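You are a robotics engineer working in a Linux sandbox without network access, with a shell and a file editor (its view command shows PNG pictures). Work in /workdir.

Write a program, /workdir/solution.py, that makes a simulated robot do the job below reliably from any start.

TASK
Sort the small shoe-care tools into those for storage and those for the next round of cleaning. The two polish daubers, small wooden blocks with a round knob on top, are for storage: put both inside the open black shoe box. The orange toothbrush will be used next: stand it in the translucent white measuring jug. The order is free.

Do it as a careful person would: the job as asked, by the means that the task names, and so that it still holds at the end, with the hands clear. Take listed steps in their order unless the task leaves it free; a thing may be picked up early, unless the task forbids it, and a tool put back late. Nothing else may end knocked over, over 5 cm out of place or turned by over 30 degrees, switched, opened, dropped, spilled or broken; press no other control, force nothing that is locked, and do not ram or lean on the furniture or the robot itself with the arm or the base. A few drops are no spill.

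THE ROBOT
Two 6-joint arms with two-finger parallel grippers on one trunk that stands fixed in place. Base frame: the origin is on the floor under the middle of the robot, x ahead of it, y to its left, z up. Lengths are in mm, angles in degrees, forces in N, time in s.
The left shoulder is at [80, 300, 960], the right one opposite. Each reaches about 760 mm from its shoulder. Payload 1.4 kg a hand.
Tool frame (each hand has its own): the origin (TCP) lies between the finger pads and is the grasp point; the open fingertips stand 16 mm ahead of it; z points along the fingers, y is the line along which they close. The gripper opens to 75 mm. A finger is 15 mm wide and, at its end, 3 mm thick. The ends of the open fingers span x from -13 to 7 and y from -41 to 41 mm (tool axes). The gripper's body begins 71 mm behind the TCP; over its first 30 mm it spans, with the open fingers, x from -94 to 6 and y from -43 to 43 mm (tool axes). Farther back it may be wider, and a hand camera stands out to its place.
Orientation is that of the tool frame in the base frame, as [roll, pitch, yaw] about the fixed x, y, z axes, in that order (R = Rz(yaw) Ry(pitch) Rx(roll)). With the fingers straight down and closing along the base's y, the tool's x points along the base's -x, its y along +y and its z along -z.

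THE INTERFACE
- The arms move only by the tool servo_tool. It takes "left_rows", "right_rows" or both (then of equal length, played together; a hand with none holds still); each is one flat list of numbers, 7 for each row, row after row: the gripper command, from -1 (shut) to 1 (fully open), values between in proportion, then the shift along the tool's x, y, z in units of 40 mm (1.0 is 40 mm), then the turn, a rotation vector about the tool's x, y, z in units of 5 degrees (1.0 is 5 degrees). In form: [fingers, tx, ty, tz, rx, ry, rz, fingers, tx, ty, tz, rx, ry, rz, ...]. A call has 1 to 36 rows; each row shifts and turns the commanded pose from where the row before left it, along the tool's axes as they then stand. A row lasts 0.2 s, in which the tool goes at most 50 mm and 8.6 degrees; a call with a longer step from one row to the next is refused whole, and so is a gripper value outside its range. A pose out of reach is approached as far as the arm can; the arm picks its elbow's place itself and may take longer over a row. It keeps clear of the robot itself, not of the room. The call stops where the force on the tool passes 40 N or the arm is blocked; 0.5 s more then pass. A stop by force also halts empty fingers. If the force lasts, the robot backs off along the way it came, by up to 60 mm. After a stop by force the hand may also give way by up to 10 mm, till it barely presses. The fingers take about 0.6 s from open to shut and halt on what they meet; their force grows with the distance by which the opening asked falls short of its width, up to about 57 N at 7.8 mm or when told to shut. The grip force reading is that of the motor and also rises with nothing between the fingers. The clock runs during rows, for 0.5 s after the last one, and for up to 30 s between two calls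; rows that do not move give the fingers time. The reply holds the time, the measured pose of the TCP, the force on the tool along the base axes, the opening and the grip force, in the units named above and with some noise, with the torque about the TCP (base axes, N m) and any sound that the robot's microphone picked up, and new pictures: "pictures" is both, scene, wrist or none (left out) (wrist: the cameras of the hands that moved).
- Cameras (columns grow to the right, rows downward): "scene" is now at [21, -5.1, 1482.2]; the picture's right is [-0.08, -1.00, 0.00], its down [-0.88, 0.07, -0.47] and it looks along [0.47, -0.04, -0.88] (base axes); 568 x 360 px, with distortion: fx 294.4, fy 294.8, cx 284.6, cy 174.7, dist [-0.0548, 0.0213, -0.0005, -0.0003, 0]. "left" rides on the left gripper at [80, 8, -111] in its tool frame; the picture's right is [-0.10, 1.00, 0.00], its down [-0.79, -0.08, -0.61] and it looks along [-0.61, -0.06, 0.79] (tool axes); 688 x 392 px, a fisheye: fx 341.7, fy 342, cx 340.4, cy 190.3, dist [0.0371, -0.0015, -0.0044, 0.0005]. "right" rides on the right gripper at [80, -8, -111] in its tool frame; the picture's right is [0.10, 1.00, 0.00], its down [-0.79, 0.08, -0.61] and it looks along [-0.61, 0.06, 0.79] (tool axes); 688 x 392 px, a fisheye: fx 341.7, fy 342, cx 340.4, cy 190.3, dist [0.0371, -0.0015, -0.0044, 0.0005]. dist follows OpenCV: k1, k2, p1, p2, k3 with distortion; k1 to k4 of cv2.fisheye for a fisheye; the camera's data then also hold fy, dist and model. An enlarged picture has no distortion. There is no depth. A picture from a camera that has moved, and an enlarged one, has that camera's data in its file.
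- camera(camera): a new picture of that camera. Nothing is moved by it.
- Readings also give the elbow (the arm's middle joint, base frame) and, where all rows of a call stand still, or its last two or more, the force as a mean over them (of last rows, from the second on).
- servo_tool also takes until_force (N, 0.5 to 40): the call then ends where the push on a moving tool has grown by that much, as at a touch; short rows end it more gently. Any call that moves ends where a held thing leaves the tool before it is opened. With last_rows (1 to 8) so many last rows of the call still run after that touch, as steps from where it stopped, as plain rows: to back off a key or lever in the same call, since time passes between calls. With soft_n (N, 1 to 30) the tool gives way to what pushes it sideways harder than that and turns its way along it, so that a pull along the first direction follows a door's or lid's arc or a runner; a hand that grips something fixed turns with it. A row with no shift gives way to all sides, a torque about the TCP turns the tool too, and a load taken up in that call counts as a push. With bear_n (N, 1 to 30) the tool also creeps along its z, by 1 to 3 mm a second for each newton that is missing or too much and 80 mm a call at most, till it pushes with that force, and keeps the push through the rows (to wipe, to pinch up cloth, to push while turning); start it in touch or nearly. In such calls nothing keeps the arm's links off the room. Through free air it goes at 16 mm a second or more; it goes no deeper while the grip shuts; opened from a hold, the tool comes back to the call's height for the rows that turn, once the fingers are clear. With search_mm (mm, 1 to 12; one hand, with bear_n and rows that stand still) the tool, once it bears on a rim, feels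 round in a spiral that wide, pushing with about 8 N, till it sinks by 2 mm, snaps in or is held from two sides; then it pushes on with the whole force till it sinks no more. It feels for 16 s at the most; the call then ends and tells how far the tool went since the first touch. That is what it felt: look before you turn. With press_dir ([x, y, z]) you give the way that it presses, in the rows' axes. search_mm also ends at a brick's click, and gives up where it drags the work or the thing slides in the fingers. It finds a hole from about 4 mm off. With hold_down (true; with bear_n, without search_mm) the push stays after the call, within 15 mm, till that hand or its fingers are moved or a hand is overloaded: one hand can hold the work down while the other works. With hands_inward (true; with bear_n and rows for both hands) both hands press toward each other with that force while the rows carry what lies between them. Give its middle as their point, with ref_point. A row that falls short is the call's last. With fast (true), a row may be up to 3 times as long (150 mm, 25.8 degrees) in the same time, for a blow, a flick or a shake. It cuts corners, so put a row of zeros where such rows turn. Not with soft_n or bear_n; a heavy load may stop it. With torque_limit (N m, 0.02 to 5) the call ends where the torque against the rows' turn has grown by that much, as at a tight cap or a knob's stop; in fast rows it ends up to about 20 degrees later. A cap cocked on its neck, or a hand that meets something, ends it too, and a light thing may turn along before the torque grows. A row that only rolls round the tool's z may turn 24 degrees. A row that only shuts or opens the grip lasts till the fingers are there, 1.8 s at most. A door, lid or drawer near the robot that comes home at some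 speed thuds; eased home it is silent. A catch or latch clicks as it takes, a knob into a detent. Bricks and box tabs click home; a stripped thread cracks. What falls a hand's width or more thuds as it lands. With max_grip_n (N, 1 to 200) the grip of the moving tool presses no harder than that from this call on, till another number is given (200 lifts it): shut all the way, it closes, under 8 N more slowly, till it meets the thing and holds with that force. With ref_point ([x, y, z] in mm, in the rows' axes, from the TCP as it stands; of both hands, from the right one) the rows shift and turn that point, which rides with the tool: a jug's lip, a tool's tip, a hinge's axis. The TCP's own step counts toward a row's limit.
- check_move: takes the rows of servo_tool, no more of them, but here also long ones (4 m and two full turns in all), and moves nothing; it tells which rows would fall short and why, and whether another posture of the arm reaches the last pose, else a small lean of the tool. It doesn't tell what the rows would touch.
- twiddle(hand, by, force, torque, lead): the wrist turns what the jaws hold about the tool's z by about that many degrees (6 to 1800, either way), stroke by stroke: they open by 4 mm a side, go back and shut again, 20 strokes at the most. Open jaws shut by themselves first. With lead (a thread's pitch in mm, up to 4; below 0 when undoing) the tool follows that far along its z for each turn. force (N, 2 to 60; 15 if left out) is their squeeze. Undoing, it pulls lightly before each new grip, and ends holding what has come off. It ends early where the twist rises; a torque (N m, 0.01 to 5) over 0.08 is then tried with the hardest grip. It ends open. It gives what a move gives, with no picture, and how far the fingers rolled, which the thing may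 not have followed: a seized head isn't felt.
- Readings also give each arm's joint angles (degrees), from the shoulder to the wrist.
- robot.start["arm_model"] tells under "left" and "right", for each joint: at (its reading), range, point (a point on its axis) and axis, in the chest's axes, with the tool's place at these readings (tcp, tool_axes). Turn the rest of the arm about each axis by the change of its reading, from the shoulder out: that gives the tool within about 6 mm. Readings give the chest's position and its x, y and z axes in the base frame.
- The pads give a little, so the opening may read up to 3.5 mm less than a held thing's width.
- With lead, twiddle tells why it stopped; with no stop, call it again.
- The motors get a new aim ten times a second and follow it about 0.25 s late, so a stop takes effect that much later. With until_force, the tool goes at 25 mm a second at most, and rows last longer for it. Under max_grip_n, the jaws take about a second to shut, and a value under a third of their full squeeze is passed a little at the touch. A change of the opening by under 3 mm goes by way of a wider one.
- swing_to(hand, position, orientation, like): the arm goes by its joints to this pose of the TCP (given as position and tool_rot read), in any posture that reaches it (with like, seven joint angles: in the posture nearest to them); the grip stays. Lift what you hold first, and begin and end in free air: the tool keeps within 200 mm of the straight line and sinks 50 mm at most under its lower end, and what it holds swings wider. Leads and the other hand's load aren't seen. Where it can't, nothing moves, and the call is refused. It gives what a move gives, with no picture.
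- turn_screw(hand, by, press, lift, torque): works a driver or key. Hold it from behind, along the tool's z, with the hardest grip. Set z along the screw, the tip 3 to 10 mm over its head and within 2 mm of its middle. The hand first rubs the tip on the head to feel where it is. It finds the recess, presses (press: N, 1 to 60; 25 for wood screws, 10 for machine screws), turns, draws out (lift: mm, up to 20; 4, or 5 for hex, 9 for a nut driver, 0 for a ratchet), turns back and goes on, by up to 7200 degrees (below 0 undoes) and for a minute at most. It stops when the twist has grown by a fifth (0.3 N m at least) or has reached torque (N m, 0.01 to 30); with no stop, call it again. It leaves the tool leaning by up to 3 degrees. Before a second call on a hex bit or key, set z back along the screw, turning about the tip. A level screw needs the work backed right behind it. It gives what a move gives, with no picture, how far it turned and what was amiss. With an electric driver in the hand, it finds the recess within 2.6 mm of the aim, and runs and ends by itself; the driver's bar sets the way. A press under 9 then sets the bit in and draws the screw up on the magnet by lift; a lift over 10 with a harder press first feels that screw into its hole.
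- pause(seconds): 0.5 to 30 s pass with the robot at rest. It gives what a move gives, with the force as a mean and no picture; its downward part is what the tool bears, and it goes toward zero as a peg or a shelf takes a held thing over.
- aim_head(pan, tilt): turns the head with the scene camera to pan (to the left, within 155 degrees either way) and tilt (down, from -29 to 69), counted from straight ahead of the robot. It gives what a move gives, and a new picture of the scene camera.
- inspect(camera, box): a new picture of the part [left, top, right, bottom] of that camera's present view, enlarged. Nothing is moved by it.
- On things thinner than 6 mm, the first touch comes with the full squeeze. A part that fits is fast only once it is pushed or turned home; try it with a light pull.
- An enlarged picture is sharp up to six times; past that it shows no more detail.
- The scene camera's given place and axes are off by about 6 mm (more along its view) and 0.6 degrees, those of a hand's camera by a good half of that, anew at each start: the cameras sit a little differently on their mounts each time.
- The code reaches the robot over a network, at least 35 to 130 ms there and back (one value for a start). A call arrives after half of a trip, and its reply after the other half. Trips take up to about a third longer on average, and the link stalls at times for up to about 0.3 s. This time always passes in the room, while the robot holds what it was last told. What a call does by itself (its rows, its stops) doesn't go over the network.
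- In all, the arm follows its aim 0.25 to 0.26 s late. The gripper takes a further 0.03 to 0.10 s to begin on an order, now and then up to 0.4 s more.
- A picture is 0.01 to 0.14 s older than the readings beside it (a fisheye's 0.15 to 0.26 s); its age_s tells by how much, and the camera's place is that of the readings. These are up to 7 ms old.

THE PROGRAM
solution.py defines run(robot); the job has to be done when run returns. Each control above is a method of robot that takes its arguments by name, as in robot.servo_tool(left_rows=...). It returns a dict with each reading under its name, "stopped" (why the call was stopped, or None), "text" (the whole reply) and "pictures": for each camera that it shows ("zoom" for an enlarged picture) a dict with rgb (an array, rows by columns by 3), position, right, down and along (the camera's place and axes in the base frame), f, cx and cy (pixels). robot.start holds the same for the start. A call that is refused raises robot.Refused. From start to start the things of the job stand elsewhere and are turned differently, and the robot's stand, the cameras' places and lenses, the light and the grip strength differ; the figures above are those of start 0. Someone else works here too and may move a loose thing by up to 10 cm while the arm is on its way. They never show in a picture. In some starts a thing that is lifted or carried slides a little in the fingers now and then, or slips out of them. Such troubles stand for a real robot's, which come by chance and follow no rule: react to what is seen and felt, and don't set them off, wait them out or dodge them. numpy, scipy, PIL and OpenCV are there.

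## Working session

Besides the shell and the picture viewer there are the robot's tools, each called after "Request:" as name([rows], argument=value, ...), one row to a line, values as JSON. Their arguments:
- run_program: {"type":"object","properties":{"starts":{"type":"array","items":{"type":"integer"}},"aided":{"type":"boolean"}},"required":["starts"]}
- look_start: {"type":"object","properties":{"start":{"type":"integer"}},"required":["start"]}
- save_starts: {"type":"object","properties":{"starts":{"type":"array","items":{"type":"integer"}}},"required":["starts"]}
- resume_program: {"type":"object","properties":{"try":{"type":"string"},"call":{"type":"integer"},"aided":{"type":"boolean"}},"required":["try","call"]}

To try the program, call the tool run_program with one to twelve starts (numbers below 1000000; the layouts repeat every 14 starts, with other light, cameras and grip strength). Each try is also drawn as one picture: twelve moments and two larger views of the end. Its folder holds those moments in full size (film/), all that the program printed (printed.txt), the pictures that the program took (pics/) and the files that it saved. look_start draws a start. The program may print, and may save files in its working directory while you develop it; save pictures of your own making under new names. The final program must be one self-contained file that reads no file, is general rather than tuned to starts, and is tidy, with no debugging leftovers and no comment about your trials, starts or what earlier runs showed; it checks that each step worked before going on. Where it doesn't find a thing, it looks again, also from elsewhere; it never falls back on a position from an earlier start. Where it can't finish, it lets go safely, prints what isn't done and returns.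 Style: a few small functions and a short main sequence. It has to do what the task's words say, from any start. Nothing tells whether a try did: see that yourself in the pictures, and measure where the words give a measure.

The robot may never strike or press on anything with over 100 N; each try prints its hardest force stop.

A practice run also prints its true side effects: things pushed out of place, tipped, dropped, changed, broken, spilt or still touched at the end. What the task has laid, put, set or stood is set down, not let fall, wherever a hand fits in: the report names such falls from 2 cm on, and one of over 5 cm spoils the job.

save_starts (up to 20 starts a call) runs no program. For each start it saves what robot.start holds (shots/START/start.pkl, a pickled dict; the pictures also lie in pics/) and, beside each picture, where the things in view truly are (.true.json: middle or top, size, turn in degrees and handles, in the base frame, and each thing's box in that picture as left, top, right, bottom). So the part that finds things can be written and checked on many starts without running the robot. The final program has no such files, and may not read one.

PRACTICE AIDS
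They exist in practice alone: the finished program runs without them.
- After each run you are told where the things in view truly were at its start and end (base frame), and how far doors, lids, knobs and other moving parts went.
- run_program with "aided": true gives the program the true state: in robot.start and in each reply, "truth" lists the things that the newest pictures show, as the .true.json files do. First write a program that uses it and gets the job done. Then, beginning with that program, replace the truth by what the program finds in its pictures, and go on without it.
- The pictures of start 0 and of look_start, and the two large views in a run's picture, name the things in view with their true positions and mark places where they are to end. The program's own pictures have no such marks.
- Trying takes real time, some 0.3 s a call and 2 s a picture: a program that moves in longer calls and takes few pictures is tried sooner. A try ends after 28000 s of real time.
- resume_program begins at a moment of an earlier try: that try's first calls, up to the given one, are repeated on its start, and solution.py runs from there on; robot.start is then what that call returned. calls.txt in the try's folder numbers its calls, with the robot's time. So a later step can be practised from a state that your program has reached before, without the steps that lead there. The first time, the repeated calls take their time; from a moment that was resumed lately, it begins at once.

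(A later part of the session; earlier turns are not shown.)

```bash
cd /workdir; ls -R runs/002_start0 | head -60; cat runs/002_start0/printed.txt | cut -c1-400 | head -90; cat runs/002_start0/calls.txt | cut -c1-150 | tail -5
```

```text
runs/002_start0:
calls.txt
film
film.png
pics
printed.txt
solution.py

runs/002_start0/film:
00_0s.png
01_5s.png
02_5s.png
03_11s.png
04_17s.png
05_17s.png
06_18s.png
07_18s.png
08_21s.png
09_22s.png
10_22s.png
11_22s.png

runs/002_start0/pics:
000_left.json
000_left.png
000_right.json
000_right.png
000_scene.json
000_scene.png
022_scene.json
022_scene.png
023_zoom.json
023_zoom.png
024_zoom.json
024_zoom.png
025_zoom.json
025_zoom.png
026_zoom.json
026_zoom.png
027_zoom.json
027_zoom.png
028_right.json
028_right.png
028_scene.json
028_scene.png
029_right.json
029_right.png
029_scene.json
029_scene.png
030_zoom.json
030_zoom.png
<class 'list'> ['black polish dauber', 'shoe box', 'brown polish dauber', 'toothbrush', 'measuring jug', 'box lid', 'front box flap', 'wooden shoe brush', 'scrubber handle', 'white scrubber']
cmd [ 396.7  302.4 1005.2]
left 1.4 [396.6, 302.0, 1002.7] [179.7, -0.2, 180.0] [-3.6, 1.0, -2.7] [-0.2, 25.3, 0.0, 68.3, 86.5, 90.3, -0.2] None
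left 3.0 [274.4, 330.5, 1011.4] [179.9, 0.2, -179.8] [3.8, -0.3, 3.1] [-6.7, -2.5, 0.0, 99.8, 82.4, 90.1, -6.5] None
left 3.8 [274.2, 330.8, 1011.4] [179.9, 0.2, -179.8] [3.6, -1.5, 1.8] [-6.8, -2.5, 0.0, 99.8, 82.4, 90.1, -6.6] None
left 4.5 [274.2, 330.8, 1011.4] [179.9, 0.2, -179.8] [2.6, -1.1, 1.9] [-6.8, -2.5, 0.0, 99.9, 82.4, 90.1, -6.6] None
left 5.3 [274.2, 330.9, 1011.3] [179.9, 0.2, -179.8] [3.2, -0.9, 1.6] [-6.8, -2.5, 0.0, 99.9, 82.4, 90.1, -6.6] None
left 6.1 [271.1, 330.8, 1011.9] [179.9, 0.2, -179.9] [3.6, 0.2, 1.8] [-6.9, -3.1, 0.0, 100.4, 82.6, 90.1, -6.7] None
left 6.9 [268.4, 330.6, 1011.2] [179.9, 0.1, -179.8] [2.9, -0.2, 1.5] [-6.9, -3.6, 0.0, 101.0, 82.6, 90.1, -6.7] None
left 7.7 [267.1, 330.9, 1011.9] [179.9, 0.2, -179.9] [2.8, -1.2, 1.7] [-7.0, -4.0, 0.0, 101.2, 82.6, 90.1, -6.9] None
left 8.5 [264.9, 330.7, 1011.7] [179.9, 0.2, -179.9] [3.4, -0.3, 1.8] [-7.0, -4.5, 0.0, 101.7, 82.6, 90.1, -6.9] None
cmd [ 397.3 -299.3 1004.4]
right 9.8 [395.6, -299.1, 1002.1] [-179.7, -0.3, -179.4] [-3.8, 0.6, -1.9] [0.4, 25.1, 0.0, 68.7, 86.4, 90.3, -0.2] None
right 11.5 [272.8, -331.0, 1012.5] [-179.8, 0.3, 179.8] [4.3, 0.1, 3.6] [-6.8, -2.9, 0.0, 100.0, 82.6, 90.2, -6.6] None
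right 12.2 [272.7, -330.9, 1012.5] [-179.7, 0.3, 179.8] [2.6, 0.8, 1.6] [-6.8, -2.9, 0.0, 100.0, 82.6, 90.2, -6.6] None
right 13.0 [272.6, -330.9, 1012.5] [-179.8, 0.3, 179.8] [3.3, 0.7, 1.2] [-6.8, -2.9, 0.0, 100.0, 82.6, 90.2, -6.6] None
right 13.8 [272.6, -330.9, 1012.4] [-179.8, 0.3, 179.8] [3.4, -0.3, 1.7] [-6.8, -2.9, 0.0, 100.0, 82.6, 90.2, -6.6] None
right 14.6 [269.9, -331.0, 1011.2] [-179.8, 0.0, 179.9] [3.2, 0.7, 1.5] [-6.8, -3.3, 0.0, 100.7, 82.6, 90.2, -6.7] None
right 15.4 [268.0, -330.6, 1011.0] [-179.8, 0.0, 179.8] [3.5, 0.6, 1.4] [-6.8, -3.7, 0.0, 101.1, 82.6, 90.2, -6.7] None
right 16.2 [266.2, -330.6, 1011.1] [-179.8, 0.0, 179.8] [3.3, 0.4, 2.0] [-6.8, -4.1, 0.0, 101.5, 82.6, 90.2, -6.7] None
right 17.0 [265.5, -330.3, 1011.3] [-179.8, 0.1, 179.8] [5.4, 1.0, 2.5] [-6.8, -4.3, 0.0, 101.6, 82.6, 90.2, -6.7] None
time_s: 17.0
left_position: [264.6, 330.8, 1011.6]
left_tool_rot: [179.9, 0.1, -179.8]
left_ft_force: [2.6, 0.4, 0.3]
left_ft_torque: [0.05, -0.02, 0.01]
left_finger_gap: 75.0
left_grasp_force: 0.1
left_joint angles: [-7.0, -4.5, 0.0, 101.8, 82.6, 90.1, -6.9]
left_elbow: [59.2, 299.9, 1222.9]
right_position: [265.5, -330.3, 1011.3]
right_tool_rot: [-179.8, 0.1, 179.8]
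right_ft_force: [5.4, 1.0, 2.5]
right_ft_torque: [-0.03, 0.02, -0.06]
right_finger_gap: 75.0
right_grasp_force: 0.1
right_joint angles: [-6.8, -4.3, 0.0, 101.6, 82.6, 90.2, -6.7]
right_elbow: [59.9, -300.0, 1223.0]
right joints allow a turn about the tool's z of: [130.0, -120.0]
chest position: [0.2, -0.2, 960.0]
chest axes: [[1.0, 0.0, 0.0], [0.0, 1.0, 0.0], [0.0, 0.0, 1.0]]
head pan, tilt: [-4.3, 61.9]
time_s: 18.2
left_position: [264.5, 330.8, 1011.6]
left_tool_rot: [179.9, 0.1, -179.8]
left_ft_force: [2.3, -0.2, 1.3]
left_ft_torque: [0.05, 0.01, 0.02]
left_finger_gap: 75.0
left_grasp_force: 0.1
left_joint angles: [-7.0, -4.5, 0.0, 101.8, 82.6, 90.1, -6.9]
left_elbow: [59.2, 299.9, 1222.9]
right_position: [265.4, -330.3, 1011.2]
right_tool_rot: [-179.8, 0.1, 179.8]
right_ft_force: [3.6, 0.6, 1.5]
right_ft_torque: [-0.06, -0.02, -0.08]
right_finger_gap: 75.0
right_grasp_force: 0.1
right_joint angles: [-6.8, -4.3, 0.0, 101.6, 82.6, 90.2, -6.7]
right_elbow: [59.9, -300.0, 1223.0]
chest position: [0.2, -0.2, 960.0]
chest axes: [[1.0, 0.0, 0.0], [0.0, 1.0, 0.0], [0.0, 0.0, 1.0]]
head pan, tilt: [0.0, 51.9]
1.80 times; it has an f, cx and cy of its own
{'position': array([  32.8,   -0.1, 1495. ]), 'right': array([-0., -1.,  0.]), 'down': array([-0.8,  0. , -0.6]), 'along': array([ 0.6, -0. , -0.8]), 'f': 529.3, 'cx': 282.9, 'cy': 205.6, 'age_s': 0.106, 'rgb': (357, 568, 3)}
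{'position': array([  32.8,   -0.1, 1495. ]), 'right': array([-0., -1.,  0.]), 'down': array([-0.8,  0. , -0.6]), 'along': array([ 0.6, -0. , -0.8]), 'f': 2385.0, 'cx': 288.8, 'cy': -91.2, 'age_s': 0.106, 'rgb': (357, 568, 3)}
{'position': array([  32.8,   -0.1, 1495. ]), 'right': array([-0., -1.,  0.]), 'down': array([-0.8,  0. , -0.6]), 'along': array([ 0.6, -0. , -0.8]), 'f': 2389.6, 'cx': 337.6, 'cy': 379.1, 'age_s': 0.086, 'rgb': (357, 568, 3)}
{'position': array([  32.8,   -0.1, 1495. ]), 'right': array([-0., -1.,  0.]), 'down': array([-0.8,  0. , -0.6]), 'along': array([ 0.6, -0. , -0.8]), 'f': 1310.7, 'cx': 138.7, 'cy': 74.2, 'age_s': 0.086, 'rgb': (357, 568, 3)}
{'position': array([  32.8,   -0.1, 1495. ]), 'right': array([-0., -1.,  0.]), 'down': array([-0.8,  0. , -0.6]), 'along': array([ 0.6, -0. , -0.8]), 'f': 942.9, 'cx': -32.1, 'cy': 174.1, 'age_s': 0.1, 'rgb': (357, 568, 3)}
right 20.8 [392.3, -168.8, 1003.4] [179.4, 0.5, 180.0] [-4.8, -1.7, -3.0] [19.1, 29.2, 0.0, 62.2, 87.8, 89.7, 19.0] None
right 21.6 [393.6, -163.7, 1005.3] [-179.5, 1.8, -177.4] [-4.0, -1.6, -2.8] [20.5, 29.4, 0.0, 61.3, 87.7, 91.1, 18.0] None
{'stopped': None, 'text': 'every row is in reach', 'every row is in reach': '', 'truth': [{'name': 'black polish dauber', 'centre': [464.0, -1.0, 790.0], 'size': [46.0, 34.0, 80.0], 'yaw': -83.0, 'tilt': 0, 'foot_top_z': [750.0, 830.0]}, {'name': 'shoe box', 'centre': [584.0, 243.0, 808.0], 'size': [311.0, 191.0, 116.0], 'yaw': -79.0, 'tilt': 0, 'foot_top_z': [750.0, 866.0]}, {'name': 'brown polis
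24 18.6 s inspect
25 20.8 s servo_tool
26 21.6 s servo_tool
27 21.7 s inspect
28 21.8 s check_move
```

```bash
cd /workdir; cat > dev/grid.py <<'E'
import sys,cv2,numpy as np
def grid(files,out,cols=2,w=None):
    ims=[cv2.imread(f) if isinstance(f,str) else f for f in files]
    if w: ims=[cv2.resize(i,(w,int(i.shape[0]*w/i.shape[1])),interpolation=cv2.INTER_AREA if w<i.shape[1] else cv2.INTER_CUBIC) for i in ims]
    H=max(i.shape[0] for i in ims);W=max(i.shape[1] for i in ims)
    n=-(-len(ims)//cols)
    m=np.zeros((n*H,cols*W,3),np.uint8)
    for k,i in enumerate(ims):
        m[k//cols*H:k//cols*H+i.shape[0],k%cols*W:k%cols*W+i.shape[1]]=i
    cv2.imwrite(out,m)
if __name__=='__main__':
    grid(sys.argv[3:],sys.argv[1],int(sys.argv[2]))
E
P=runs/002_start0/pics; python3 dev/grid.py dev/v.png 2 $P/022_scene.png $P/023_zoom.png $P/024_zoom.png $P/025_zoom.png $P/026_zoom.png $P/027_zoom.png $P/028_right.png $P/030_zoom.png; cat $P/024_zoom.json
```

```text
{"position": [32.8, -0.1, 1495.0], "right": [-0.0005, -1.0, 0.0], "down": [-0.7873, 0.0004, -0.6166], "along": [0.6166, -0.0003, -0.7873], "f": 2385.0, "cx": 288.8, "cy": -91.2, "age_s": 0.106}
```

View /workdir/dev/v.png

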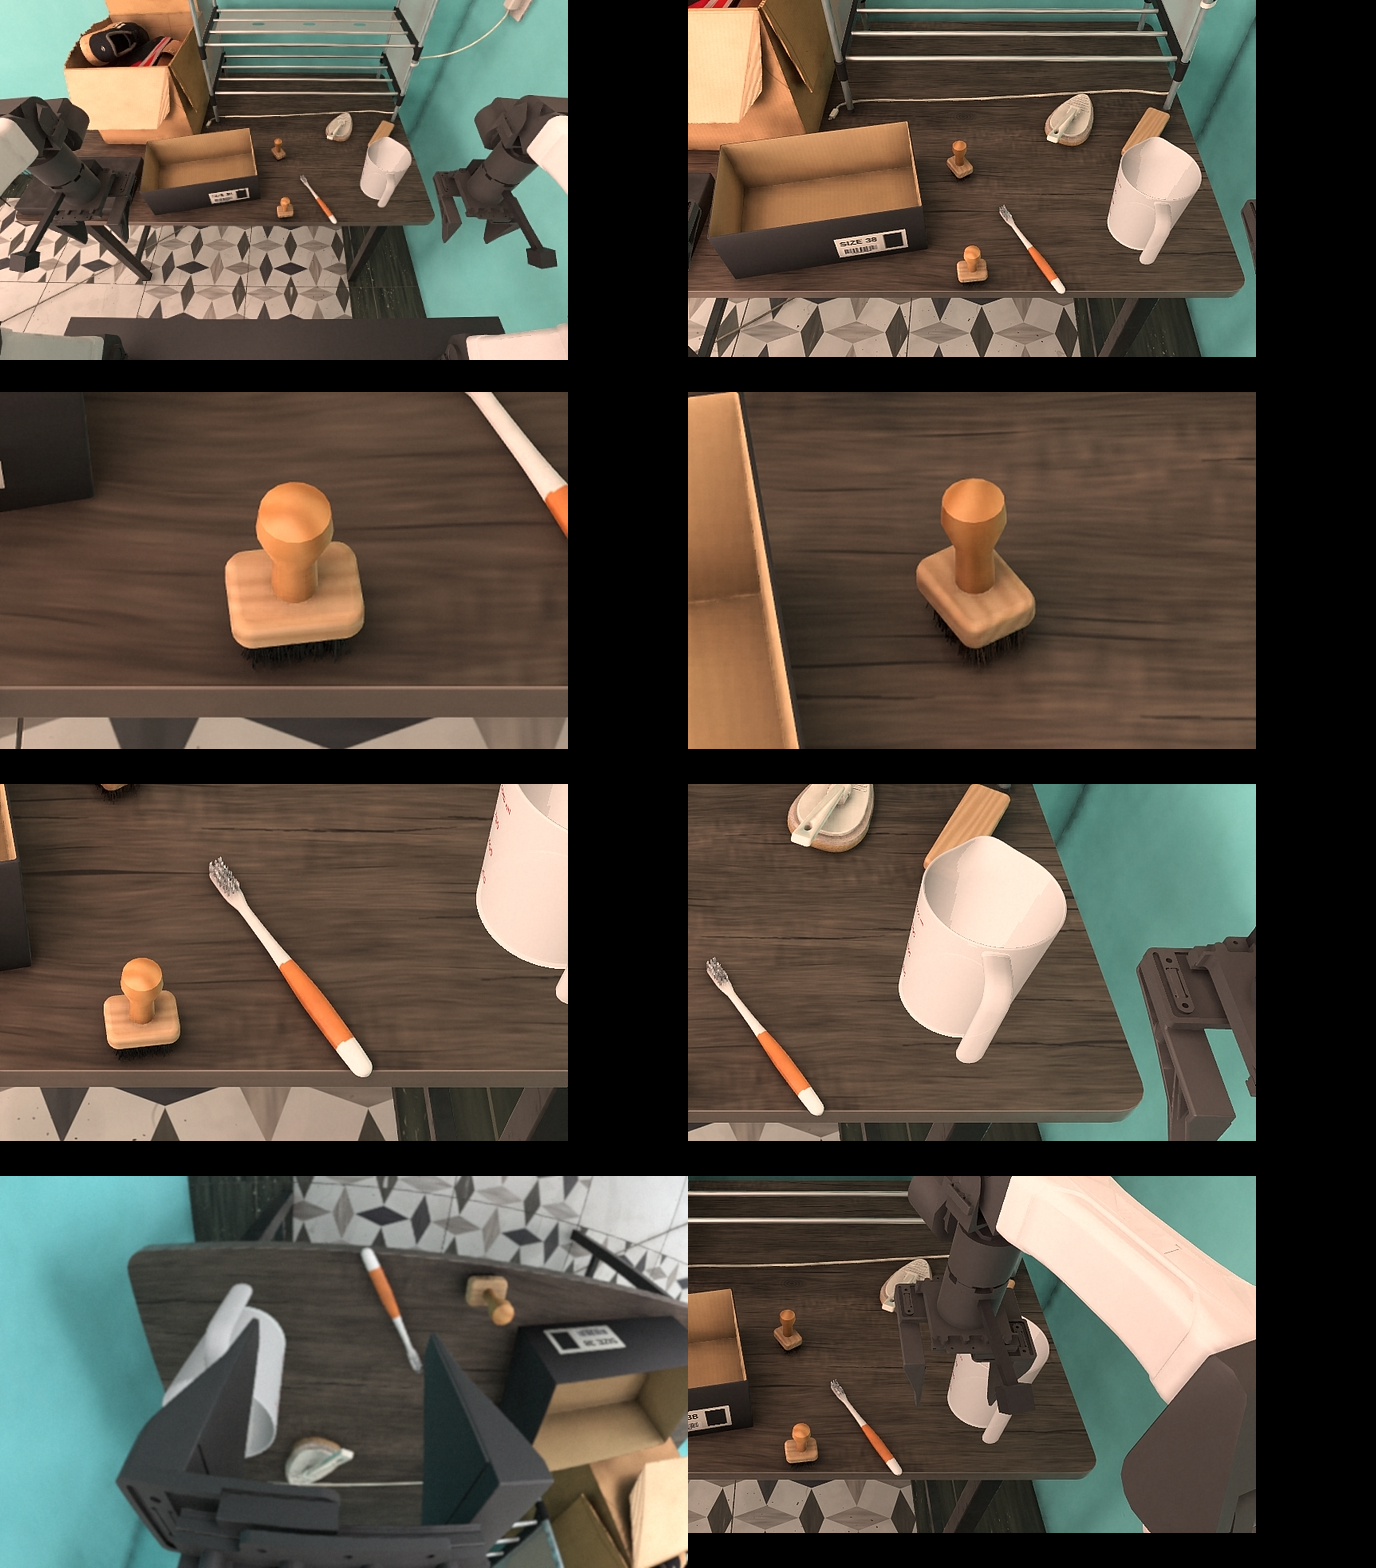

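```bash
cd /workdir; cat > dev/kin.py <<'E'
import numpy as np, pickle
from scipy.spatial.transform import Rotation as Rot
def rot(axis,deg):
    return Rot.from_rotvec(np.asarray(axis,float)/np.linalg.norm(axis)*np.radians(deg)).as_matrix()
def fk(m,q):
    R=np.eye(3);t=np.zeros(3);P=[];A=[]
    for i in range(7):
        a=np.array(m['axis'][i]);p=np.array(m['point'][i])
        P.append(R@p+t);A.append(R@a)
        if not a.any(): continue
        Ri=rot(a,q[i]-m['at'][i]); t=t+R@(p-Ri@p); R=R@Ri
    return R@np.array(m['tcp'])+t+[0,0,960], R@np.array(m['tool_axes']).T, np.array(P)+[0,0,960],np.array(A)
if __name__=='__main__':
    np.set_printoptions(precision=2,suppress=True)
    for s in (0,4,7):
        d=pickle.load(open(f'shots/{s}/start.pkl','rb'))
        for h in ('left','right'):
            m=d['arm_model'][h]
            p,R,P,A=fk(m,[0,0,0,90,0,90,0]); print(h,p,R.ravel()); 
            if s==0: print(P);print(A)
    m=pickle.load(open(f'shots/0/start.pkl','rb'))['arm_model']['right']
    p,R,_,_=fk(m,[19.1, 29.2, 0.0, 62.2, 87.8, 89.7, 19.0]);print(p,Rot.from_matrix(R).as_euler('xyz',degrees=True))
E
python3 dev/kin.py
```

```text
left [ 565.21  299.99 1240.  ] [-0.  0.  1. -0.  1. -0. -1. -0. -0.]
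[[  60.    300.    919.1 ]
 [  80.    300.01  960.  ]
 [  80.    300.01  960.  ]
 [  79.95  300.   1224.04]
 [ 324.95  299.94 1284.  ]
 [ 399.    299.97 1323.49]
 [ 434.25  299.98 1284.03]]
[[ 0.  0. -1.]
 [ 0.  1.  0.]
 [ 0.  0.  0.]
 [ 0.  1.  0.]
 [ 0.  1. -0.]
 [ 0. -0.  1.]
 [-1.  0.  0.]]
right [ 565.4  -300.   1240.02] [ 0. -0.  1. -0.  1.  0. -1. -0.  0.]
[[  60.   -300.    919.1 ]
 [  80.   -300.    960.  ]
 [  80.   -300.    960.  ]
 [  79.99 -299.98 1223.99]
 [ 325.   -299.96 1284.07]
 [ 399.01 -299.96 1323.56]
 [ 434.3  -299.96 1284.05]]
[[ 0.  0.  1.]
 [-0.  1.  0.]
 [ 0.  0.  0.]
 [-0.  1. -0.]
 [-0.  1. -0.]
 [ 0.  0. -1.]
 [ 1.  0.  0.]]
left [ 565.34  300.05 1240.02] [-0. -0.  1.  0.  1.  0. -1.  0. -0.]
right [ 565.38 -299.99 1240.01] [-0. -0.  1.  0.  1.  0. -1.  0. -0.]
left [ 565.26  299.95 1240.09] [ 0.  0.  1.  0.  1. -0. -1. -0.  0.]
right [ 565.29 -300.04 1240.03] [-0.  0.  1. -0.  1. -0. -1.  0. -0.]
[ 392.26 -168.85 1003.65] [ 179.45    0.66 -179.9 ]
```

```bash
cd /workdir; cat >> dev/kin.py <<'E'

SIDE={'left':1,'right':-1}
def ik(hand,p,R):
    s=SIDE[hand]
    w=p-166.3*R[:,2]-44*R[:,0]-[60,300*s,960]
    pan=np.arctan2(w[1],w[0])
    out=np.array([np.cos(pan),np.sin(pan),0]); side=np.array([-out[1],out[0],0])
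    z=R[:,2]
    dip=np.arctan2(-z[2],z@out)
    yaw=np.arcsin(np.clip(z@side,-1,1))
    link=out*np.cos(dip)-np.array([0,0,np.sin(dip)])
    y0=side*np.cos(yaw)-link*np.sin(yaw)
    roll=np.arctan2(-y0@-R[:,0],y0@R[:,1])
    r,h=np.hypot(w[0],w[1])-20-74*np.cos(dip),w[2]+74*np.sin(dip)
    d=np.hypot(r,h);a,b=264,np.hypot(245,60)
    if d>a+b-0.1: return None,d
    sh=np.pi/2-np.arctan2(h,r)-np.arccos((a*a+d*d-b*b)/(2*a*d))
    el=np.pi-np.arccos((a*a+b*b-d*d)/(2*a*b))+np.arctan2(60,245)
    return np.degrees([-s*pan,sh,0,el,dip+np.pi/2-sh-el,np.pi/2+s*yaw,s*roll]),d
def frame(az,tilt,roll=0):
    return rot([0,0,1],az)@rot([0,1,0],-tilt)@np.diag([-1.,1,-1])@rot([0,0,1],roll)
E
cat > dev/ws.py <<'E'
import sys; sys.path.insert(0,'dev')
from kin import *
np.set_printoptions(precision=1,suppress=True)
d=pickle.load(open('shots/0/start.pkl','rb'))
for h in SIDE:
  for q in ([10,20,0,80,30,70,40],[-20,50,0,60,-30,120,-100]):
    p,R,_,_=fk(d['arm_model'][h],q); print(q,ik(h,p,R))
def ok(q): return q is not None and -85<q[4]<85 and 20<q[3]<170 and q[1]<115
for z in (765,815,880,920,960,1000):
    s=f'z={z}: '
    for r in range(350,781,40):
        t=[t for t in range(-60,100,2) if ok(ik('left',np.array([60+r,300,z]),frame(0,t))[0])]
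        s+=f' {r}:{(t[0],t[-1]) if t else None}'
    print(s)
E
python3 dev/ws.py
```

```text
[10, 20, 0, 80, 30, 70, 40] (array([ 10.,  20.,   0.,  80.,  30.,  70., -40.]), np.float64(432.38666821264604))
[-20, 50, 0, 60, -30, 120, -100] (array([-20.,  50.,   0.,  60., -30., 120., 100.]), np.float64(474.75174987888084))
[10, 20, 0, 80, 30, 70, 40] (array([ 10.,  20.,   0.,  80.,  30.,  70., -40.]), np.float64(432.39606454631166))
[-20, 50, 0, 60, -30, 120, -100] (array([-20. ,  50. ,   0. ,  59.9, -30. , 120. , 100. ]), np.float64(474.91571310117513))
z=765:  350:(-28, 62) 390:(-20, 66) 430:(-12, 70) 470:(-4, 74) 510:(6, 78) 550:(16, 84) 590:(24, 88) 630:(34, 96) 670:(44, 98) 710:(58, 98) 750:(78, 94)
z=815:  350:(-24, 68) 390:(-18, 72) 430:(-10, 76) 470:(-2, 78) 510:(8, 82) 550:(18, 88) 590:(26, 92) 630:(36, 98) 670:(46, 98) 710:(58, 98) 750:(74, 98)
z=880:  350:(-18, 76) 390:(-10, 80) 430:(-4, 82) 470:(2, 86) 510:(12, 88) 550:(20, 92) 590:(30, 96) 630:(38, 98) 670:(48, 98) 710:(60, 98) 750:(74, 98)
z=920:  350:(-12, 80) 390:(-6, 86) 430:(0, 88) 470:(8, 90) 510:(16, 94) 550:(24, 96) 590:(32, 98) 630:(42, 98) 670:(52, 98) 710:(62, 98) 750:(76, 98)
z=960:  350:(-4, 86) 390:(0, 92) 430:(6, 94) 470:(12, 96) 510:(20, 98) 550:(28, 98) 590:(36, 98) 630:(46, 98) 670:(54, 98) 710:(64, 98) 750:(78, 98)
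z=1000:  350:(2, 94) 390:(6, 98) 430:(12, 98) 470:(18, 98) 510:(24, 98) 550:(32, 98) 590:(40, 98) 630:(50, 98) 670:(58, 98) 710:(68, 98) 750:(82, 98)
```

```bash
cd /workdir; cat > dev/base.py <<'E'
import numpy as np, pickle, cv2
from scipy.spatial.transform import Rotation as Rot
np.set_printoptions(precision=1, suppress=True, linewidth=170)
SIDE={'left':1,'right':-1}
def rot(axis,deg):
    return Rot.from_rotvec(np.asarray(axis,float)/np.linalg.norm(axis)*np.radians(deg)).as_matrix()
X,Y,Z=np.eye(3)
DOWN=np.diag([-1.,1,-1])
def frame(az,tilt,roll=0):
    return rot(Z,az)@rot(Y,-tilt)@DOWN@rot(Z,roll)
def ik(hand,p,R):
    s=SIDE[hand]
    w=p-166.3*R[:,2]-44*R[:,0]-[60,300*s,960]
    pan=np.arctan2(w[1],w[0])
    out=np.array([np.cos(pan),np.sin(pan),0]); side=np.array([-out[1],out[0],0])
    z=R[:,2]
    dip=np.arctan2(-z[2],z@out)
    yaw=np.arcsin(np.clip(z@side,-1,1))
    link=out*np.cos(dip)-np.array([0,0,np.sin(dip)])
    y0=side*np.cos(yaw)-link*np.sin(yaw)
    roll=np.arctan2(y0@R[:,0],y0@R[:,1])
    r,h=np.hypot(w[0],w[1])-20-74*np.cos(dip),w[2]+74*np.sin(dip)
    d=np.hypot(r,h);a,b=264,np.hypot(245,60)
    if d>a+b-0.1: return None
    sh=np.pi/2-np.arctan2(h,r)-np.arccos((a*a+d*d-b*b)/(2*a*d))
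    el=np.pi-np.arccos((a*a+b*b-d*d)/(2*a*b))+np.arctan2(60,245)
    return np.degrees([pan,sh,el,dip+np.pi/2-sh-el,yaw,-roll])
def fk(hand,q):
    R=rot(Z,q[0]); p=np.array([60,300*SIDE[hand],960.])+R@[20,0,0]
    R=R@rot(Y,q[1]); p=p+R@[0,0,264]
    R=R@rot(Y,q[2]-90); p=p+R@[245,0,60]
    R=R@rot(Y,q[3]); p=p+R@[74,0,0]
    R=R@rot(Z,q[4])@rot(Y,90)@rot(Z,q[5])
    return p+R@[44,0,166.3],R
def pose(r,h): return np.array(r[h+'_position'],float), Rot.from_euler('xyz',r[h+'_tool_rot'],degrees=True).as_matrix()
def torows(poses,g):
    out=[]
    for (p,R),(p1,R1) in zip(poses,poses[1:]):
        out+=[g,*(R.T@(p1-p)/40),*(Rot.from_matrix(R.T@R1).as_rotvec(degrees=True)/5)]
    return [float(v) for v in out]
def line(p,R,p1,R1,step=30,turn=6):
    rv=Rot.from_matrix(R.T@R1).as_rotvec()
    n=int(max(1,np.ceil(np.linalg.norm(p1-p)/step),np.ceil(np.degrees(np.linalg.norm(rv))/turn)))
    return [(p+(p1-p)*i/n,R@Rot.from_rotvec(rv*i/n).as_matrix()) for i in range(n+1)]
def jline(h,p,R,p1,R1):
    a,b=ik(h,p,R),ik(h,p1,R1)
    n=int(max(1,np.abs(b-a).sum()/8,np.abs(b-a).max()/3.5))+1
    return [fk(h,a+(b-a)*i/n) for i in range(n+1)]
def proj(c,P):
    d=np.array(P)-c['position']; x,y,z=d@c['right'],d@c['down'],d@c['along']
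    return c['cx']+c['f']*x/z, c['cy']+c['f']*y/z
class Arm:
    def __init__(s,robot,h):
        s.robot,s.h=robot,h; s.r=robot.start; s.cmd=pose(s.r,h); s.g=1
    def send(s,poses,**kw):
        rows=torows(poses,s.g)
        for i in range(0,len(rows),36*7):
            s.r=s.robot.servo_tool(**{s.h+'_rows':rows[i:i+36*7]},**kw)
        s.cmd=poses[-1]
        p,R=pose(s.r,s.h)
        print(s.h,s.r['time_s'],'cmd',s.cmd[0],'err',p-s.cmd[0],Rot.from_matrix(R@s.cmd[1].T).as_rotvec(degrees=True),'F',s.r[s.h+'_ft_force'],'q',s.r[s.h+'_joint angles'],'gap',s.r[s.h+'_finger_gap'],s.r[s.h+'_grasp_force'],s.r['stopped'])
        return s.r
    def go(s,p,R,**kw): return s.send(line(*s.cmd,np.array(p,float),R),**kw)
    def jgo(s,p,R,**kw): return s.send(jline(s.h,*s.cmd,np.array(p,float),R),**kw)
E
cat > dev/e2.py <<'E'
def run(robot):
    L,Rr=Arm(robot,'left'),Arm(robot,'right')
    for a in (L,Rr):
        a.go(a.cmd[0]+[0,0,90],a.cmd[1]); a.go([270,SIDE[a.h]*330,1010],DOWN)
    out=[]
    c=robot.aim_head(pan=0,tilt=52)['pictures']['scene']
    a=Rr
    for roll,g in ((0,1),(-100,1),(-55,1),(50,1),(50,-1)):
        a.g=g
        r=a.jgo([400,60,1100],frame(90,90,roll),pictures='wrist')
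        p,R=pose(r,a.h)
        u,v=proj(c,p+R@[-10,0,-130])
        z=robot.inspect(camera='scene',box=[int(u-130),int(max(v-85,0)),int(u+130),int(v+85)])
        out.append((r,z))
    a.g=1
    for p,az,t,roll in (([450,-100,980],25,20,0),([500,-100,930],25,30,0),([560,-60,900],25,45,0),([560,-60,930],25,45,30),([480,-100,950],25,20,80),([480,-100,950],25,20,-80),([480,-80,950],25,20,0),([640,-20,900],25,55,0),([520,-100,930],25,30,0)):
        r=a.jgo(p,frame(az,t,roll))
        r=robot.camera(camera='right')
        z=robot.camera(camera='scene')
        out.append((r,z))
    print(r['truth'][:2], r.keys())
    pickle.dump(out,open('out.pkl','wb'))
E
python3 - <<'E'
import sys; sys.path.insert(0,'/workdir/dev')
from base import *
for h in SIDE:
  for q in ([10,20,80,30,-20,40],[-20,50,60,-30,30,-100]):
    print(q,ik(h,*fk(h,q)))
for roll in (0,-100,-55,50): print(ik('right',np.array([400,60,1100.]),frame(90,90,roll)))
E
cat dev/base.py dev/e2.py > solution.py
```

```text
[10, 20, 80, 30, -20, 40] [ 10.  20.  80.  30. -20. -40.]
[-20, 50, 60, -30, 30, -100] [-20.  50.  60. -30.  30. 100.]
[10, 20, 80, 30, -20, 40] [ 10.  20.  80.  30. -20. -40.]
[-20, 50, 60, -30, 30, -100] [-20.  50.  60. -30.  30. 100.]
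[ 29.7  12.3 108.5 -30.8  60.3   0. ]
[ 33.1   9.4 124.9 -44.3  56.9 100. ]
[ 32.5   7.3 119.  -36.3  57.5  55. ]
[ 27.4  19.5 103.  -32.4  62.6 -50. ]
```

```bash
cd /workdir; sed -i 's/yaw,-roll\])/yaw,roll])/' dev/base.py; cat dev/base.py dev/e2.py > solution.py
```

```text
(no output)
```

Request:
run_program(starts=[0], aided=true)

```text
start 0: the program ran to its end; ended at 72 s after 43 calls; force stops 0; side effects: none; picture: runs/003_start0/film.png
truly, at the start (base frame, mm): black polish dauber middle [464.0, -1.0, 790.0], turned -83.0 degrees; shoe box middle [584.0, 243.0, 808.0], turned -79.0 degrees; brown polish dauber middle [686.0, 21.0, 790.0], turned 33.0 degrees; toothbrush middle [518.0, -98.0, 758.0], turned 29.0 degrees; measuring jug middle [553.0, -283.0, 822.0], turned 172.0 degrees; box lid middle [560.0, 620.0, 768.0], turned -90.0 degrees; front box flap middle [730.0, 485.0, 954.0], turned to 0.1 degrees (shut -245.0, open 0.0); wooden shoe brush middle [765.0, -335.0, 767.0], turned -32.0 degrees; scrubber handle middle [761.0, -171.0, 803.0], turned to 14.9 degrees (shut 0.0, open 80.0); white scrubber middle [828.0, -205.0, 778.0], turned -27.0 degrees
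truly, at the end (base frame, mm): black polish dauber middle [464.0, -1.0, 790.0], turned -83.0 degrees; shoe box middle [584.0, 243.0, 808.0], turned -79.0 degrees; brown polish dauber middle [686.0, 21.0, 790.0], turned 33.0 degrees; toothbrush middle [518.0, -98.0, 758.0], turned 29.0 degrees; measuring jug middle [553.0, -283.0, 822.0], turned 172.0 degrees; scrubber handle middle [761.0, -171.0, 803.0], turned to 14.9 degrees (shut 0.0, open 80.0); white scrubber middle [828.0, -205.0, 778.0], turned -27.0 degrees; scrubber pad middle [821.0, -201.0, 759.0]; wooden shoe brush middle [765.0, -335.0, 767.0], turned -32.0 degrees; cream charging lead middle [895.0, -252.0, 850.0]
truly, parts that move: front box flap turns from -245 (shut) to 0 (open) degrees: 0.1 at the start, 0.1 to 0.1 on the way, 0.1 at the end; scrubber handle turns from 0 (shut) to 80 (open) degrees: 14.9 at the start, 14.9 to 14.9 on the way, 14.9 at the end; right box flap turns from -255 (shut) to 0 (open) degrees: 0.1 at the start, 0.1 to 0.1 on the way, 0.1 at the end
 [ 400.   60. 1100.] err [ 0.5 -2.4  2.6] [-0.1 -0.  -0.4] F [-1.3, -1.3, 1.6] q [29.4, 11.7, 0.0, 108.4, -29.8, 29.9, -0.3] gap 75.0 0.0 None
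right 20.4 cmd [ 400.   60. 1100.] err [ 2.2  0.2 -4.1] [-0.3  1.   0.3] F [3.1, 0.8, -1.7] q [32.9, 10.1, 0.0, 124.5, -44.0, 32.6, -99.5] gap 75.0 0.0 None
right 23.7 cmd [ 400.   60. 1100.] err [-0.8  0.3 -7.7] [-0.2  0.  -0. ] F [-2.6, -1.5, -1.6] q [32.7, 7.7, 0.0, 120.1, -37.3, 32.7, -55.4] gap 75.0 0.0 None
right 30.4 cmd [ 400.   60. 1100.] err [-2.9 -0.3  1.7] [ 0.1 -0.8 -0. ] F [-2.4, -0.6, -1.3] q [27.6, 18.7, 0.0, 103.7, -32.6, 27.6, 49.4] gap 75.0 0.1 None
right 31.9 cmd [ 400.   60. 1100.] err [-2.5 -0.6  1.6] [ 0.1 -0.2 -0.1] F [-3.0, -0.5, 0.1] q [27.5, 18.8, 0.0, 103.6, -32.6, 27.6, 50.0] gap 0.0 39.1 None
right 39.0 cmd [ 450. -100.  980.] err [-1.4  1.2  1.4] [ 0.8 -0.3  0.2] F [-1.9, -0.8, -0.6] q [27.2, 27.9, 0.0, 69.4, 62.1, 90.2, 2.1] gap 74.8 0.0 None
right 41.2 cmd [ 500. -100.  930.] err [-0.6  2.1  6.6] [ 0.2 -0.5  0.1] F [-1.6, 0.9, 1.7] q [24.7, 29.1, 0.0, 80.2, 40.2, 89.8, -0.4] gap 74.8 0.1 None
right 43.5 cmd [560. -60. 900.] err [ 0.5 -0.5  6.2] [ 0.1 -0.5  0.1] F [-3.1, -1.3, 1.8] q [25.7, 35.1, 0.0, 84.7, 14.6, 90.5, 0.3] gap 74.8 0.1 None
right 46.1 cmd [560. -60. 930.] err [ -1.8   0.4 -10.9] [-0.7  0.6  0.3] F [2.1, 1.5, -2.0] q [23.3, 34.2, 0.0, 83.3, 18.4, 88.9, 28.3] gap 74.8 0.1 None
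right 49.8 cmd [ 480. -100.  950.] err [-1.6  0.4 -8. ] [-0.6  0.5  0.3] F [6.5, 3.0, 0.5] q [19.8, 27.7, 0.0, 81.1, 52.0, 88.4, 74.6] gap 74.8 0.2 None
right 59.9 cmd [ 480. -100.  950.] err [-1.1 -1.  -1.2] [-0.1  0.3 -0.5] F [3.4, 2.3, 0.5] q [31.4, 27.4, 0.0, 80.2, 52.8, 92.3, -73.5] gap 74.8 0.1 None
right 65.2 cmd [480. -80. 950.] err [-0.8  0.9  2.1] [ 0.  -0.7  0.4] F [-5.3, -2.7, -3.1] q [28.0, 37.2, 0.0, 61.5, 60.8, 91.2, 2.3] gap 74.8 0.0 None
right 69.0 cmd [640. -20. 900.] err [-1.4  2.1  5.3] [ 0.1 -0.3 -0.2] F [-6.2, -2.7, 0.7] q [26.2, 50.5, 0.0, 64.6, 9.7, 91.1, 0.8] gap 74.8 0.0 None
right 71.7 cmd [ 520. -100.  930.] err [ 1.1  2.3 -5.2] [-0.2  0.1 -0.1] F [7.3, 3.8, 1.5] q [23.6, 34.9, 0.0, 73.7, 41.6, 89.5, -1.1] gap 74.8 0.2 None
[{'name': 'black polish dauber', 'centre': [464.0, -1.0, 790.0], 'size': [46.0, 34.0, 80.0], 'yaw': -83.0, 'tilt': 0, 'foot_top_z': [750.0, 830.0]}, {'name': 'shoe box', 'centre': [584.0, 243.0, 808.0], 'size': [311.0, 191.0, 116.0], 'yaw': -79.0, 'tilt': 0, 'foot_top_z': [750.0, 866.0]}] dict_keys(['stopped', 'text', 'taken', 'truth', 'pictures'])
```

```bash
cd /workdir; ls runs/003_start0; cat > dev/g.py <<'E'
import sys; sys.path.insert(0,'dev')
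from base import *
from grid import grid
out=pickle.load(open('runs/003_start0/out.pkl','rb'))
ims=[]
for k,(r,z) in enumerate(out[:4]):
    c=z['pictures']['zoom']; p,R=pose(r,'right')
    im=(255*(c['rgb']/255.)**0.6).astype(np.uint8)[...,::-1]
    im=cv2.resize(im,None,fx=1.5,fy=1.5,interpolation=cv2.INTER_CUBIC)
    def P(v): return tuple(int(round(1.5*t)) for t in proj(c,p+R@np.array(v,float)))
    view=R.T@(p-c['position']); print(k,view/np.linalg.norm(view)*10)
    side=abs(view[1])>abs(view[0])
    for zz in range(-250,51,50):
        for t in range(-100,101,50):
            cv2.circle(im,P([t,0,zz] if side else [-44,t,zz]),2,(0,0,255) if (t,zz)==(0,0) else (0,255,255),-1)
    cv2.circle(im,P([80,-8,-111]),3,(0,255,0),-1)
    ims.append(im)
grid(ims,'dev/v.png',2)
E
python3 dev/g.py
```

```text
calls.txt
film
film.png
out.pkl
pics
printed.txt
solution.py
0 [ 7.3 -6.8  1.1]
1 [5.5 8.3 1.1]
2 [9.7 2.2 1.1]
3 [-0.3 -9.9  1.1]
```

View /workdir/dev/v.png

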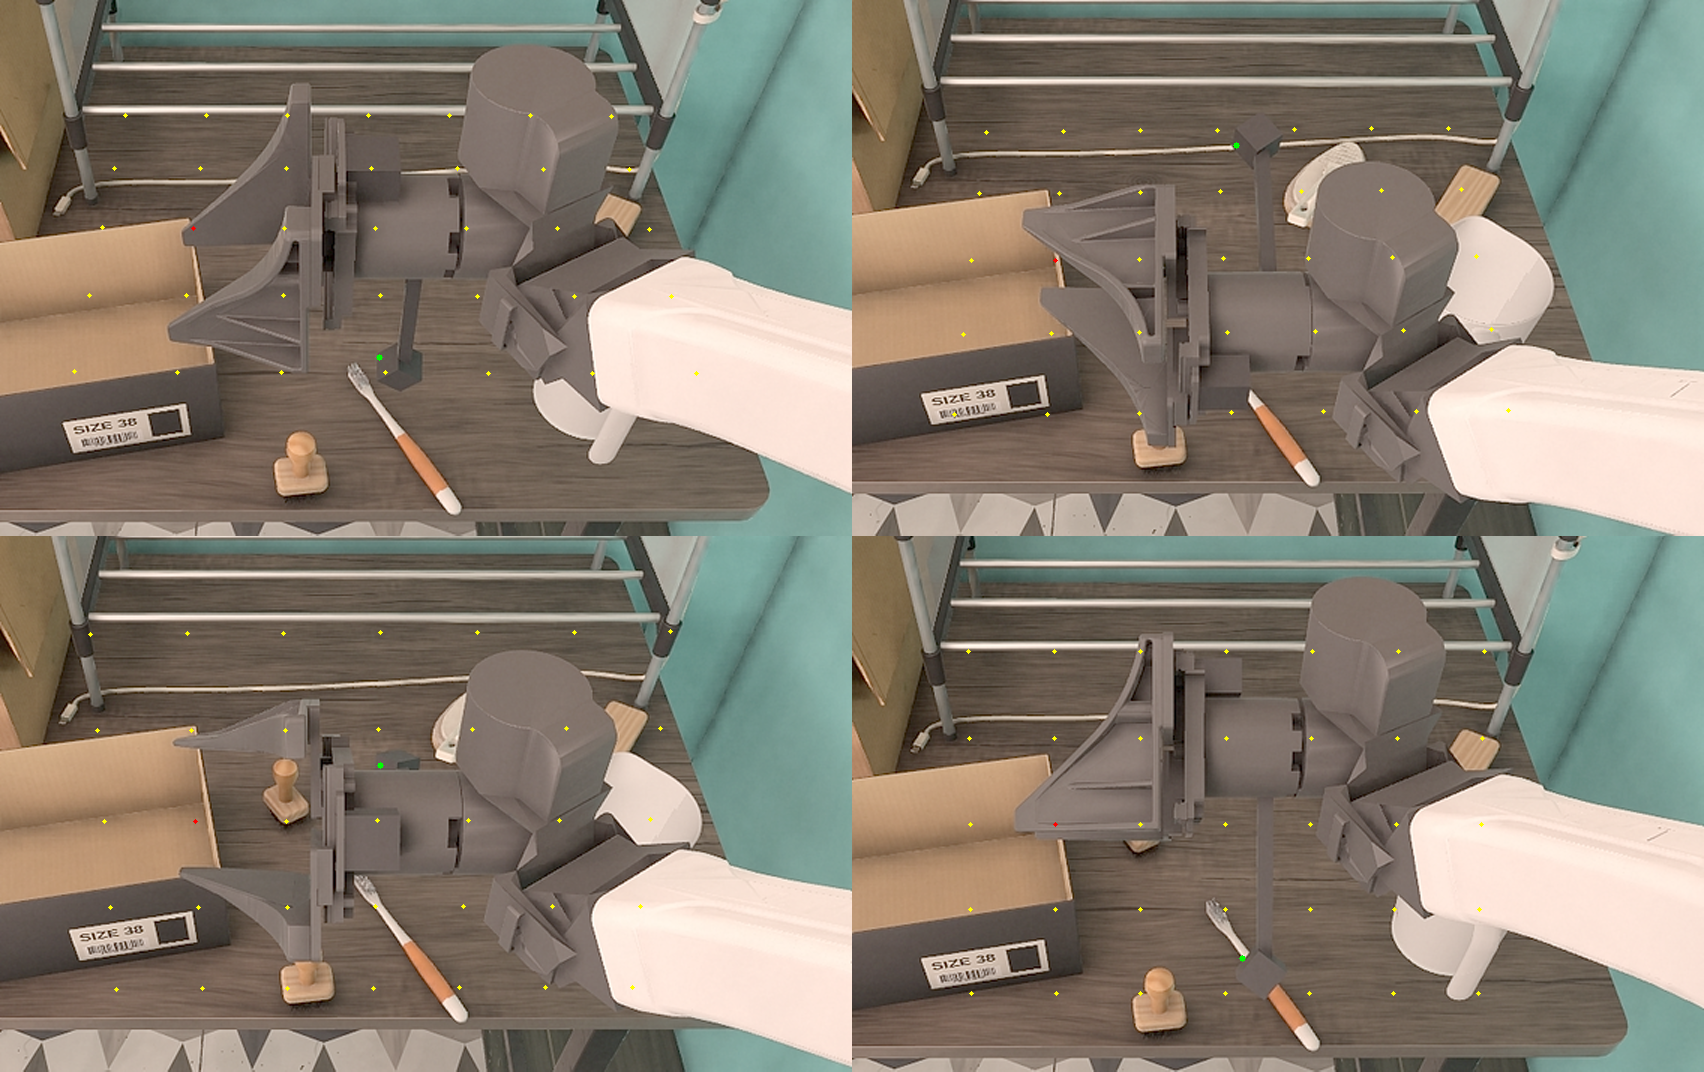

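```bash
cd /workdir; cat > dev/models.py <<'E'
import numpy as np, cv2
def project(cam,P):
    d=(np.asarray(P,float)-cam['position'])@np.array([cam['right'],cam['down'],cam['along']]).T
    xy=d[...,:2]/np.maximum(d[...,2:],1.0)
    r=np.linalg.norm(xy,axis=-1,keepdims=True)+1e-9
    k=cam.get('dist')
    if cam.get('model')=='fisheye':
        t=np.arctan(r); xy=xy/r*t*(1+k[0]*t**2+k[1]*t**4+k[2]*t**6+k[3]*t**8)
    elif k is not None:
        xy=xy*(1+k[0]*r**2+k[1]*r**4)
    return xy*[cam['f'],cam.get('fy',cam['f'])]+[cam['cx'],cam['cy']]
A=np.linspace(0,2*np.pi,20,endpoint=False)
def ring(r,z,x=0): return np.c_[x+r*np.cos(A),r*np.sin(A),z+0*A]
def lathe(*prof): return np.vstack([ring(r,z) for r,z in prof])
def slab(lx,ly,z0,z1,c=0,x=0):
    return np.array([(x+sx*(lx/2-a),sy*(ly/2-b),z) for sx in(-1,1) for sy in(-1,1) for a,b in((c,0),(0,c)) for z in(z0,z1)])
def rod(*prof): return np.vstack([np.c_[x+0*A,w*np.cos(A),4+h*np.sin(A)] for x,w,h in prof])
DAUBER=[slab(46,34,20,30,4),lathe((8,30),(7.5,52)),lathe((7.5,52),(12.5,68),(12.5,74),(8,78),(2,80))]
BRUSH=[rod((-95,3,2),(-90,6,4),(-72,6.5,4)),rod((-72,6.5,4),(-40,7.5,4),(2,4.5,3)),rod((2,4.5,3),(55,2.5,2)),np.vstack([rod((55,2.5,2)),slab(30,12,1,6,3,80)]),slab(26,10,6,17,2,81)]
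JUG=[lathe((50,0),(60,145)),np.vstack([lathe((50,100),(60,145)),[[-72,0,145]]]),slab(36,20,122,138,0,74),slab(10,20,30,130,0,95)]
BOX=[slab(311,191,0,116),slab(305,185,116,116)]
def place(parts,x,y,yaw,z=750):
    c,s=np.cos(np.radians(yaw)),np.sin(np.radians(yaw))
    R=np.array([[c,-s,0],[s,c,0],[0,0,1]])
    return [p@R.T+[x,y,z] for p in parts]
def truth_parts(truth):
    out={}
    for t in truth:
        n=t['name'];x,y=t['centre'][:2]
        if 'dauber' in n: out[n]=place(DAUBER,x,y,t['yaw'])
        if n=='toothbrush': out[n]=place(BRUSH,x,y,t['yaw'])
        if n=='shoe box': out[n]=place(BOX,x,y,t['yaw'])
        if n=='measuring jug':
            a=np.radians(t['yaw']); out[n]=place(JUG,x-14*np.cos(a),y-14*np.sin(a),t['yaw'])
    return out
def draw(im,cam,parts,k=1,col=(0,255,0),off=(0,0)):
    for p in parts:
        h=cv2.convexHull(((project(cam,p)+off+.5)*k*16-8).astype(np.int32))
        cv2.polylines(im,[h],True,col,1,cv2.LINE_AA,4)
E
cat > dev/o.py <<'E'
import sys,json; sys.path.insert(0,'dev')
from base import *
from models import *
from grid import grid
out=pickle.load(open('runs/003_start0/out.pkl','rb'))
T=truth_parts(out[-1][1]['truth'])
ims=[]
for r,z in out[5:14]:
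    c=r['pictures']['right']; im=c['rgb'][...,::-1].copy()
    for p in T.values(): draw(im,c,p)
    ims.append(im)
grid([ims[i] for i in (0,2,4,5,7,8)],'dev/v.png',2)
E
python3 dev/o.py
```

```text
(no output)
```

View /workdir/dev/v.png

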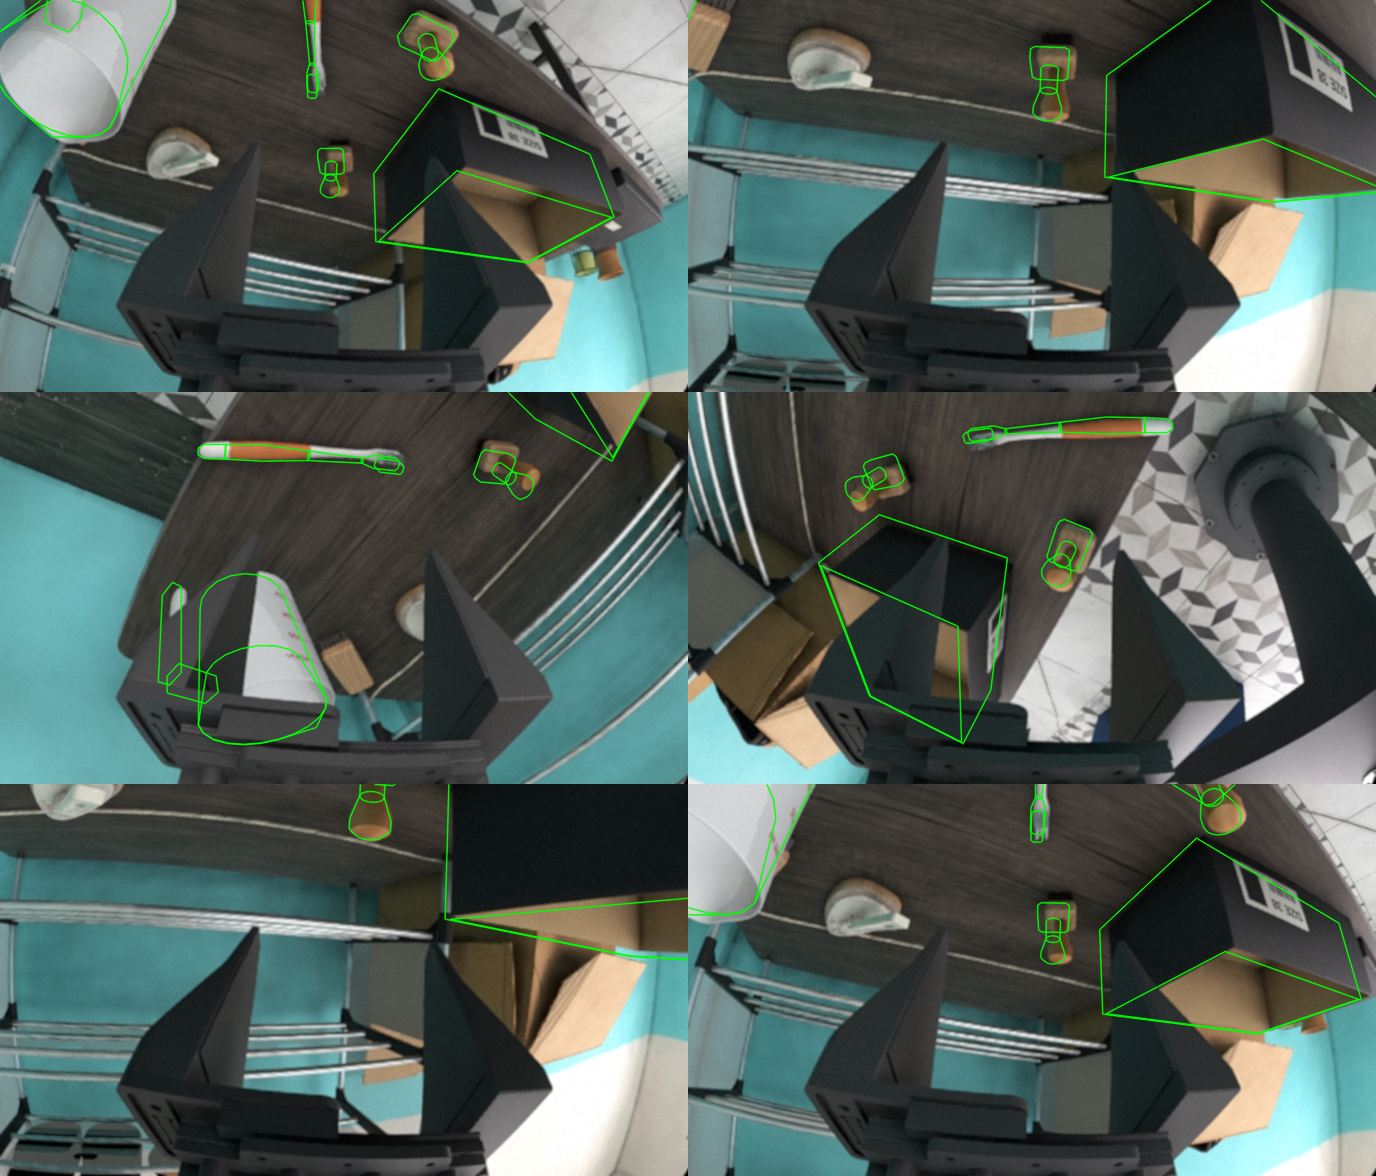

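```bash
cd /workdir; cat > dev/o2.py <<'E'
import sys,json; sys.path.insert(0,'dev')
from base import *
from models import *
from grid import grid
ims=[]
for s in (1,2,3,5,6,9,11,12):
    d=pickle.load(open(f'shots/{s}/start.pkl','rb'))
    T=truth_parts(json.load(open(f'shots/{s}/pics/000_scene.true.json'))['things'])
    for h in ('right','left'):
        c=d['pictures'][h]; im=c['rgb'][...,::-1].copy()
        for p in T.values(): draw(im,c,p)
        cv2.putText(im,f'{s} {h}',(5,20),0,.7,(0,0,255),2)
        ims.append(im[40:370])
grid(ims,'dev/v.png',3,560)
E
python3 dev/o2.py
```

```text
(no output)
```

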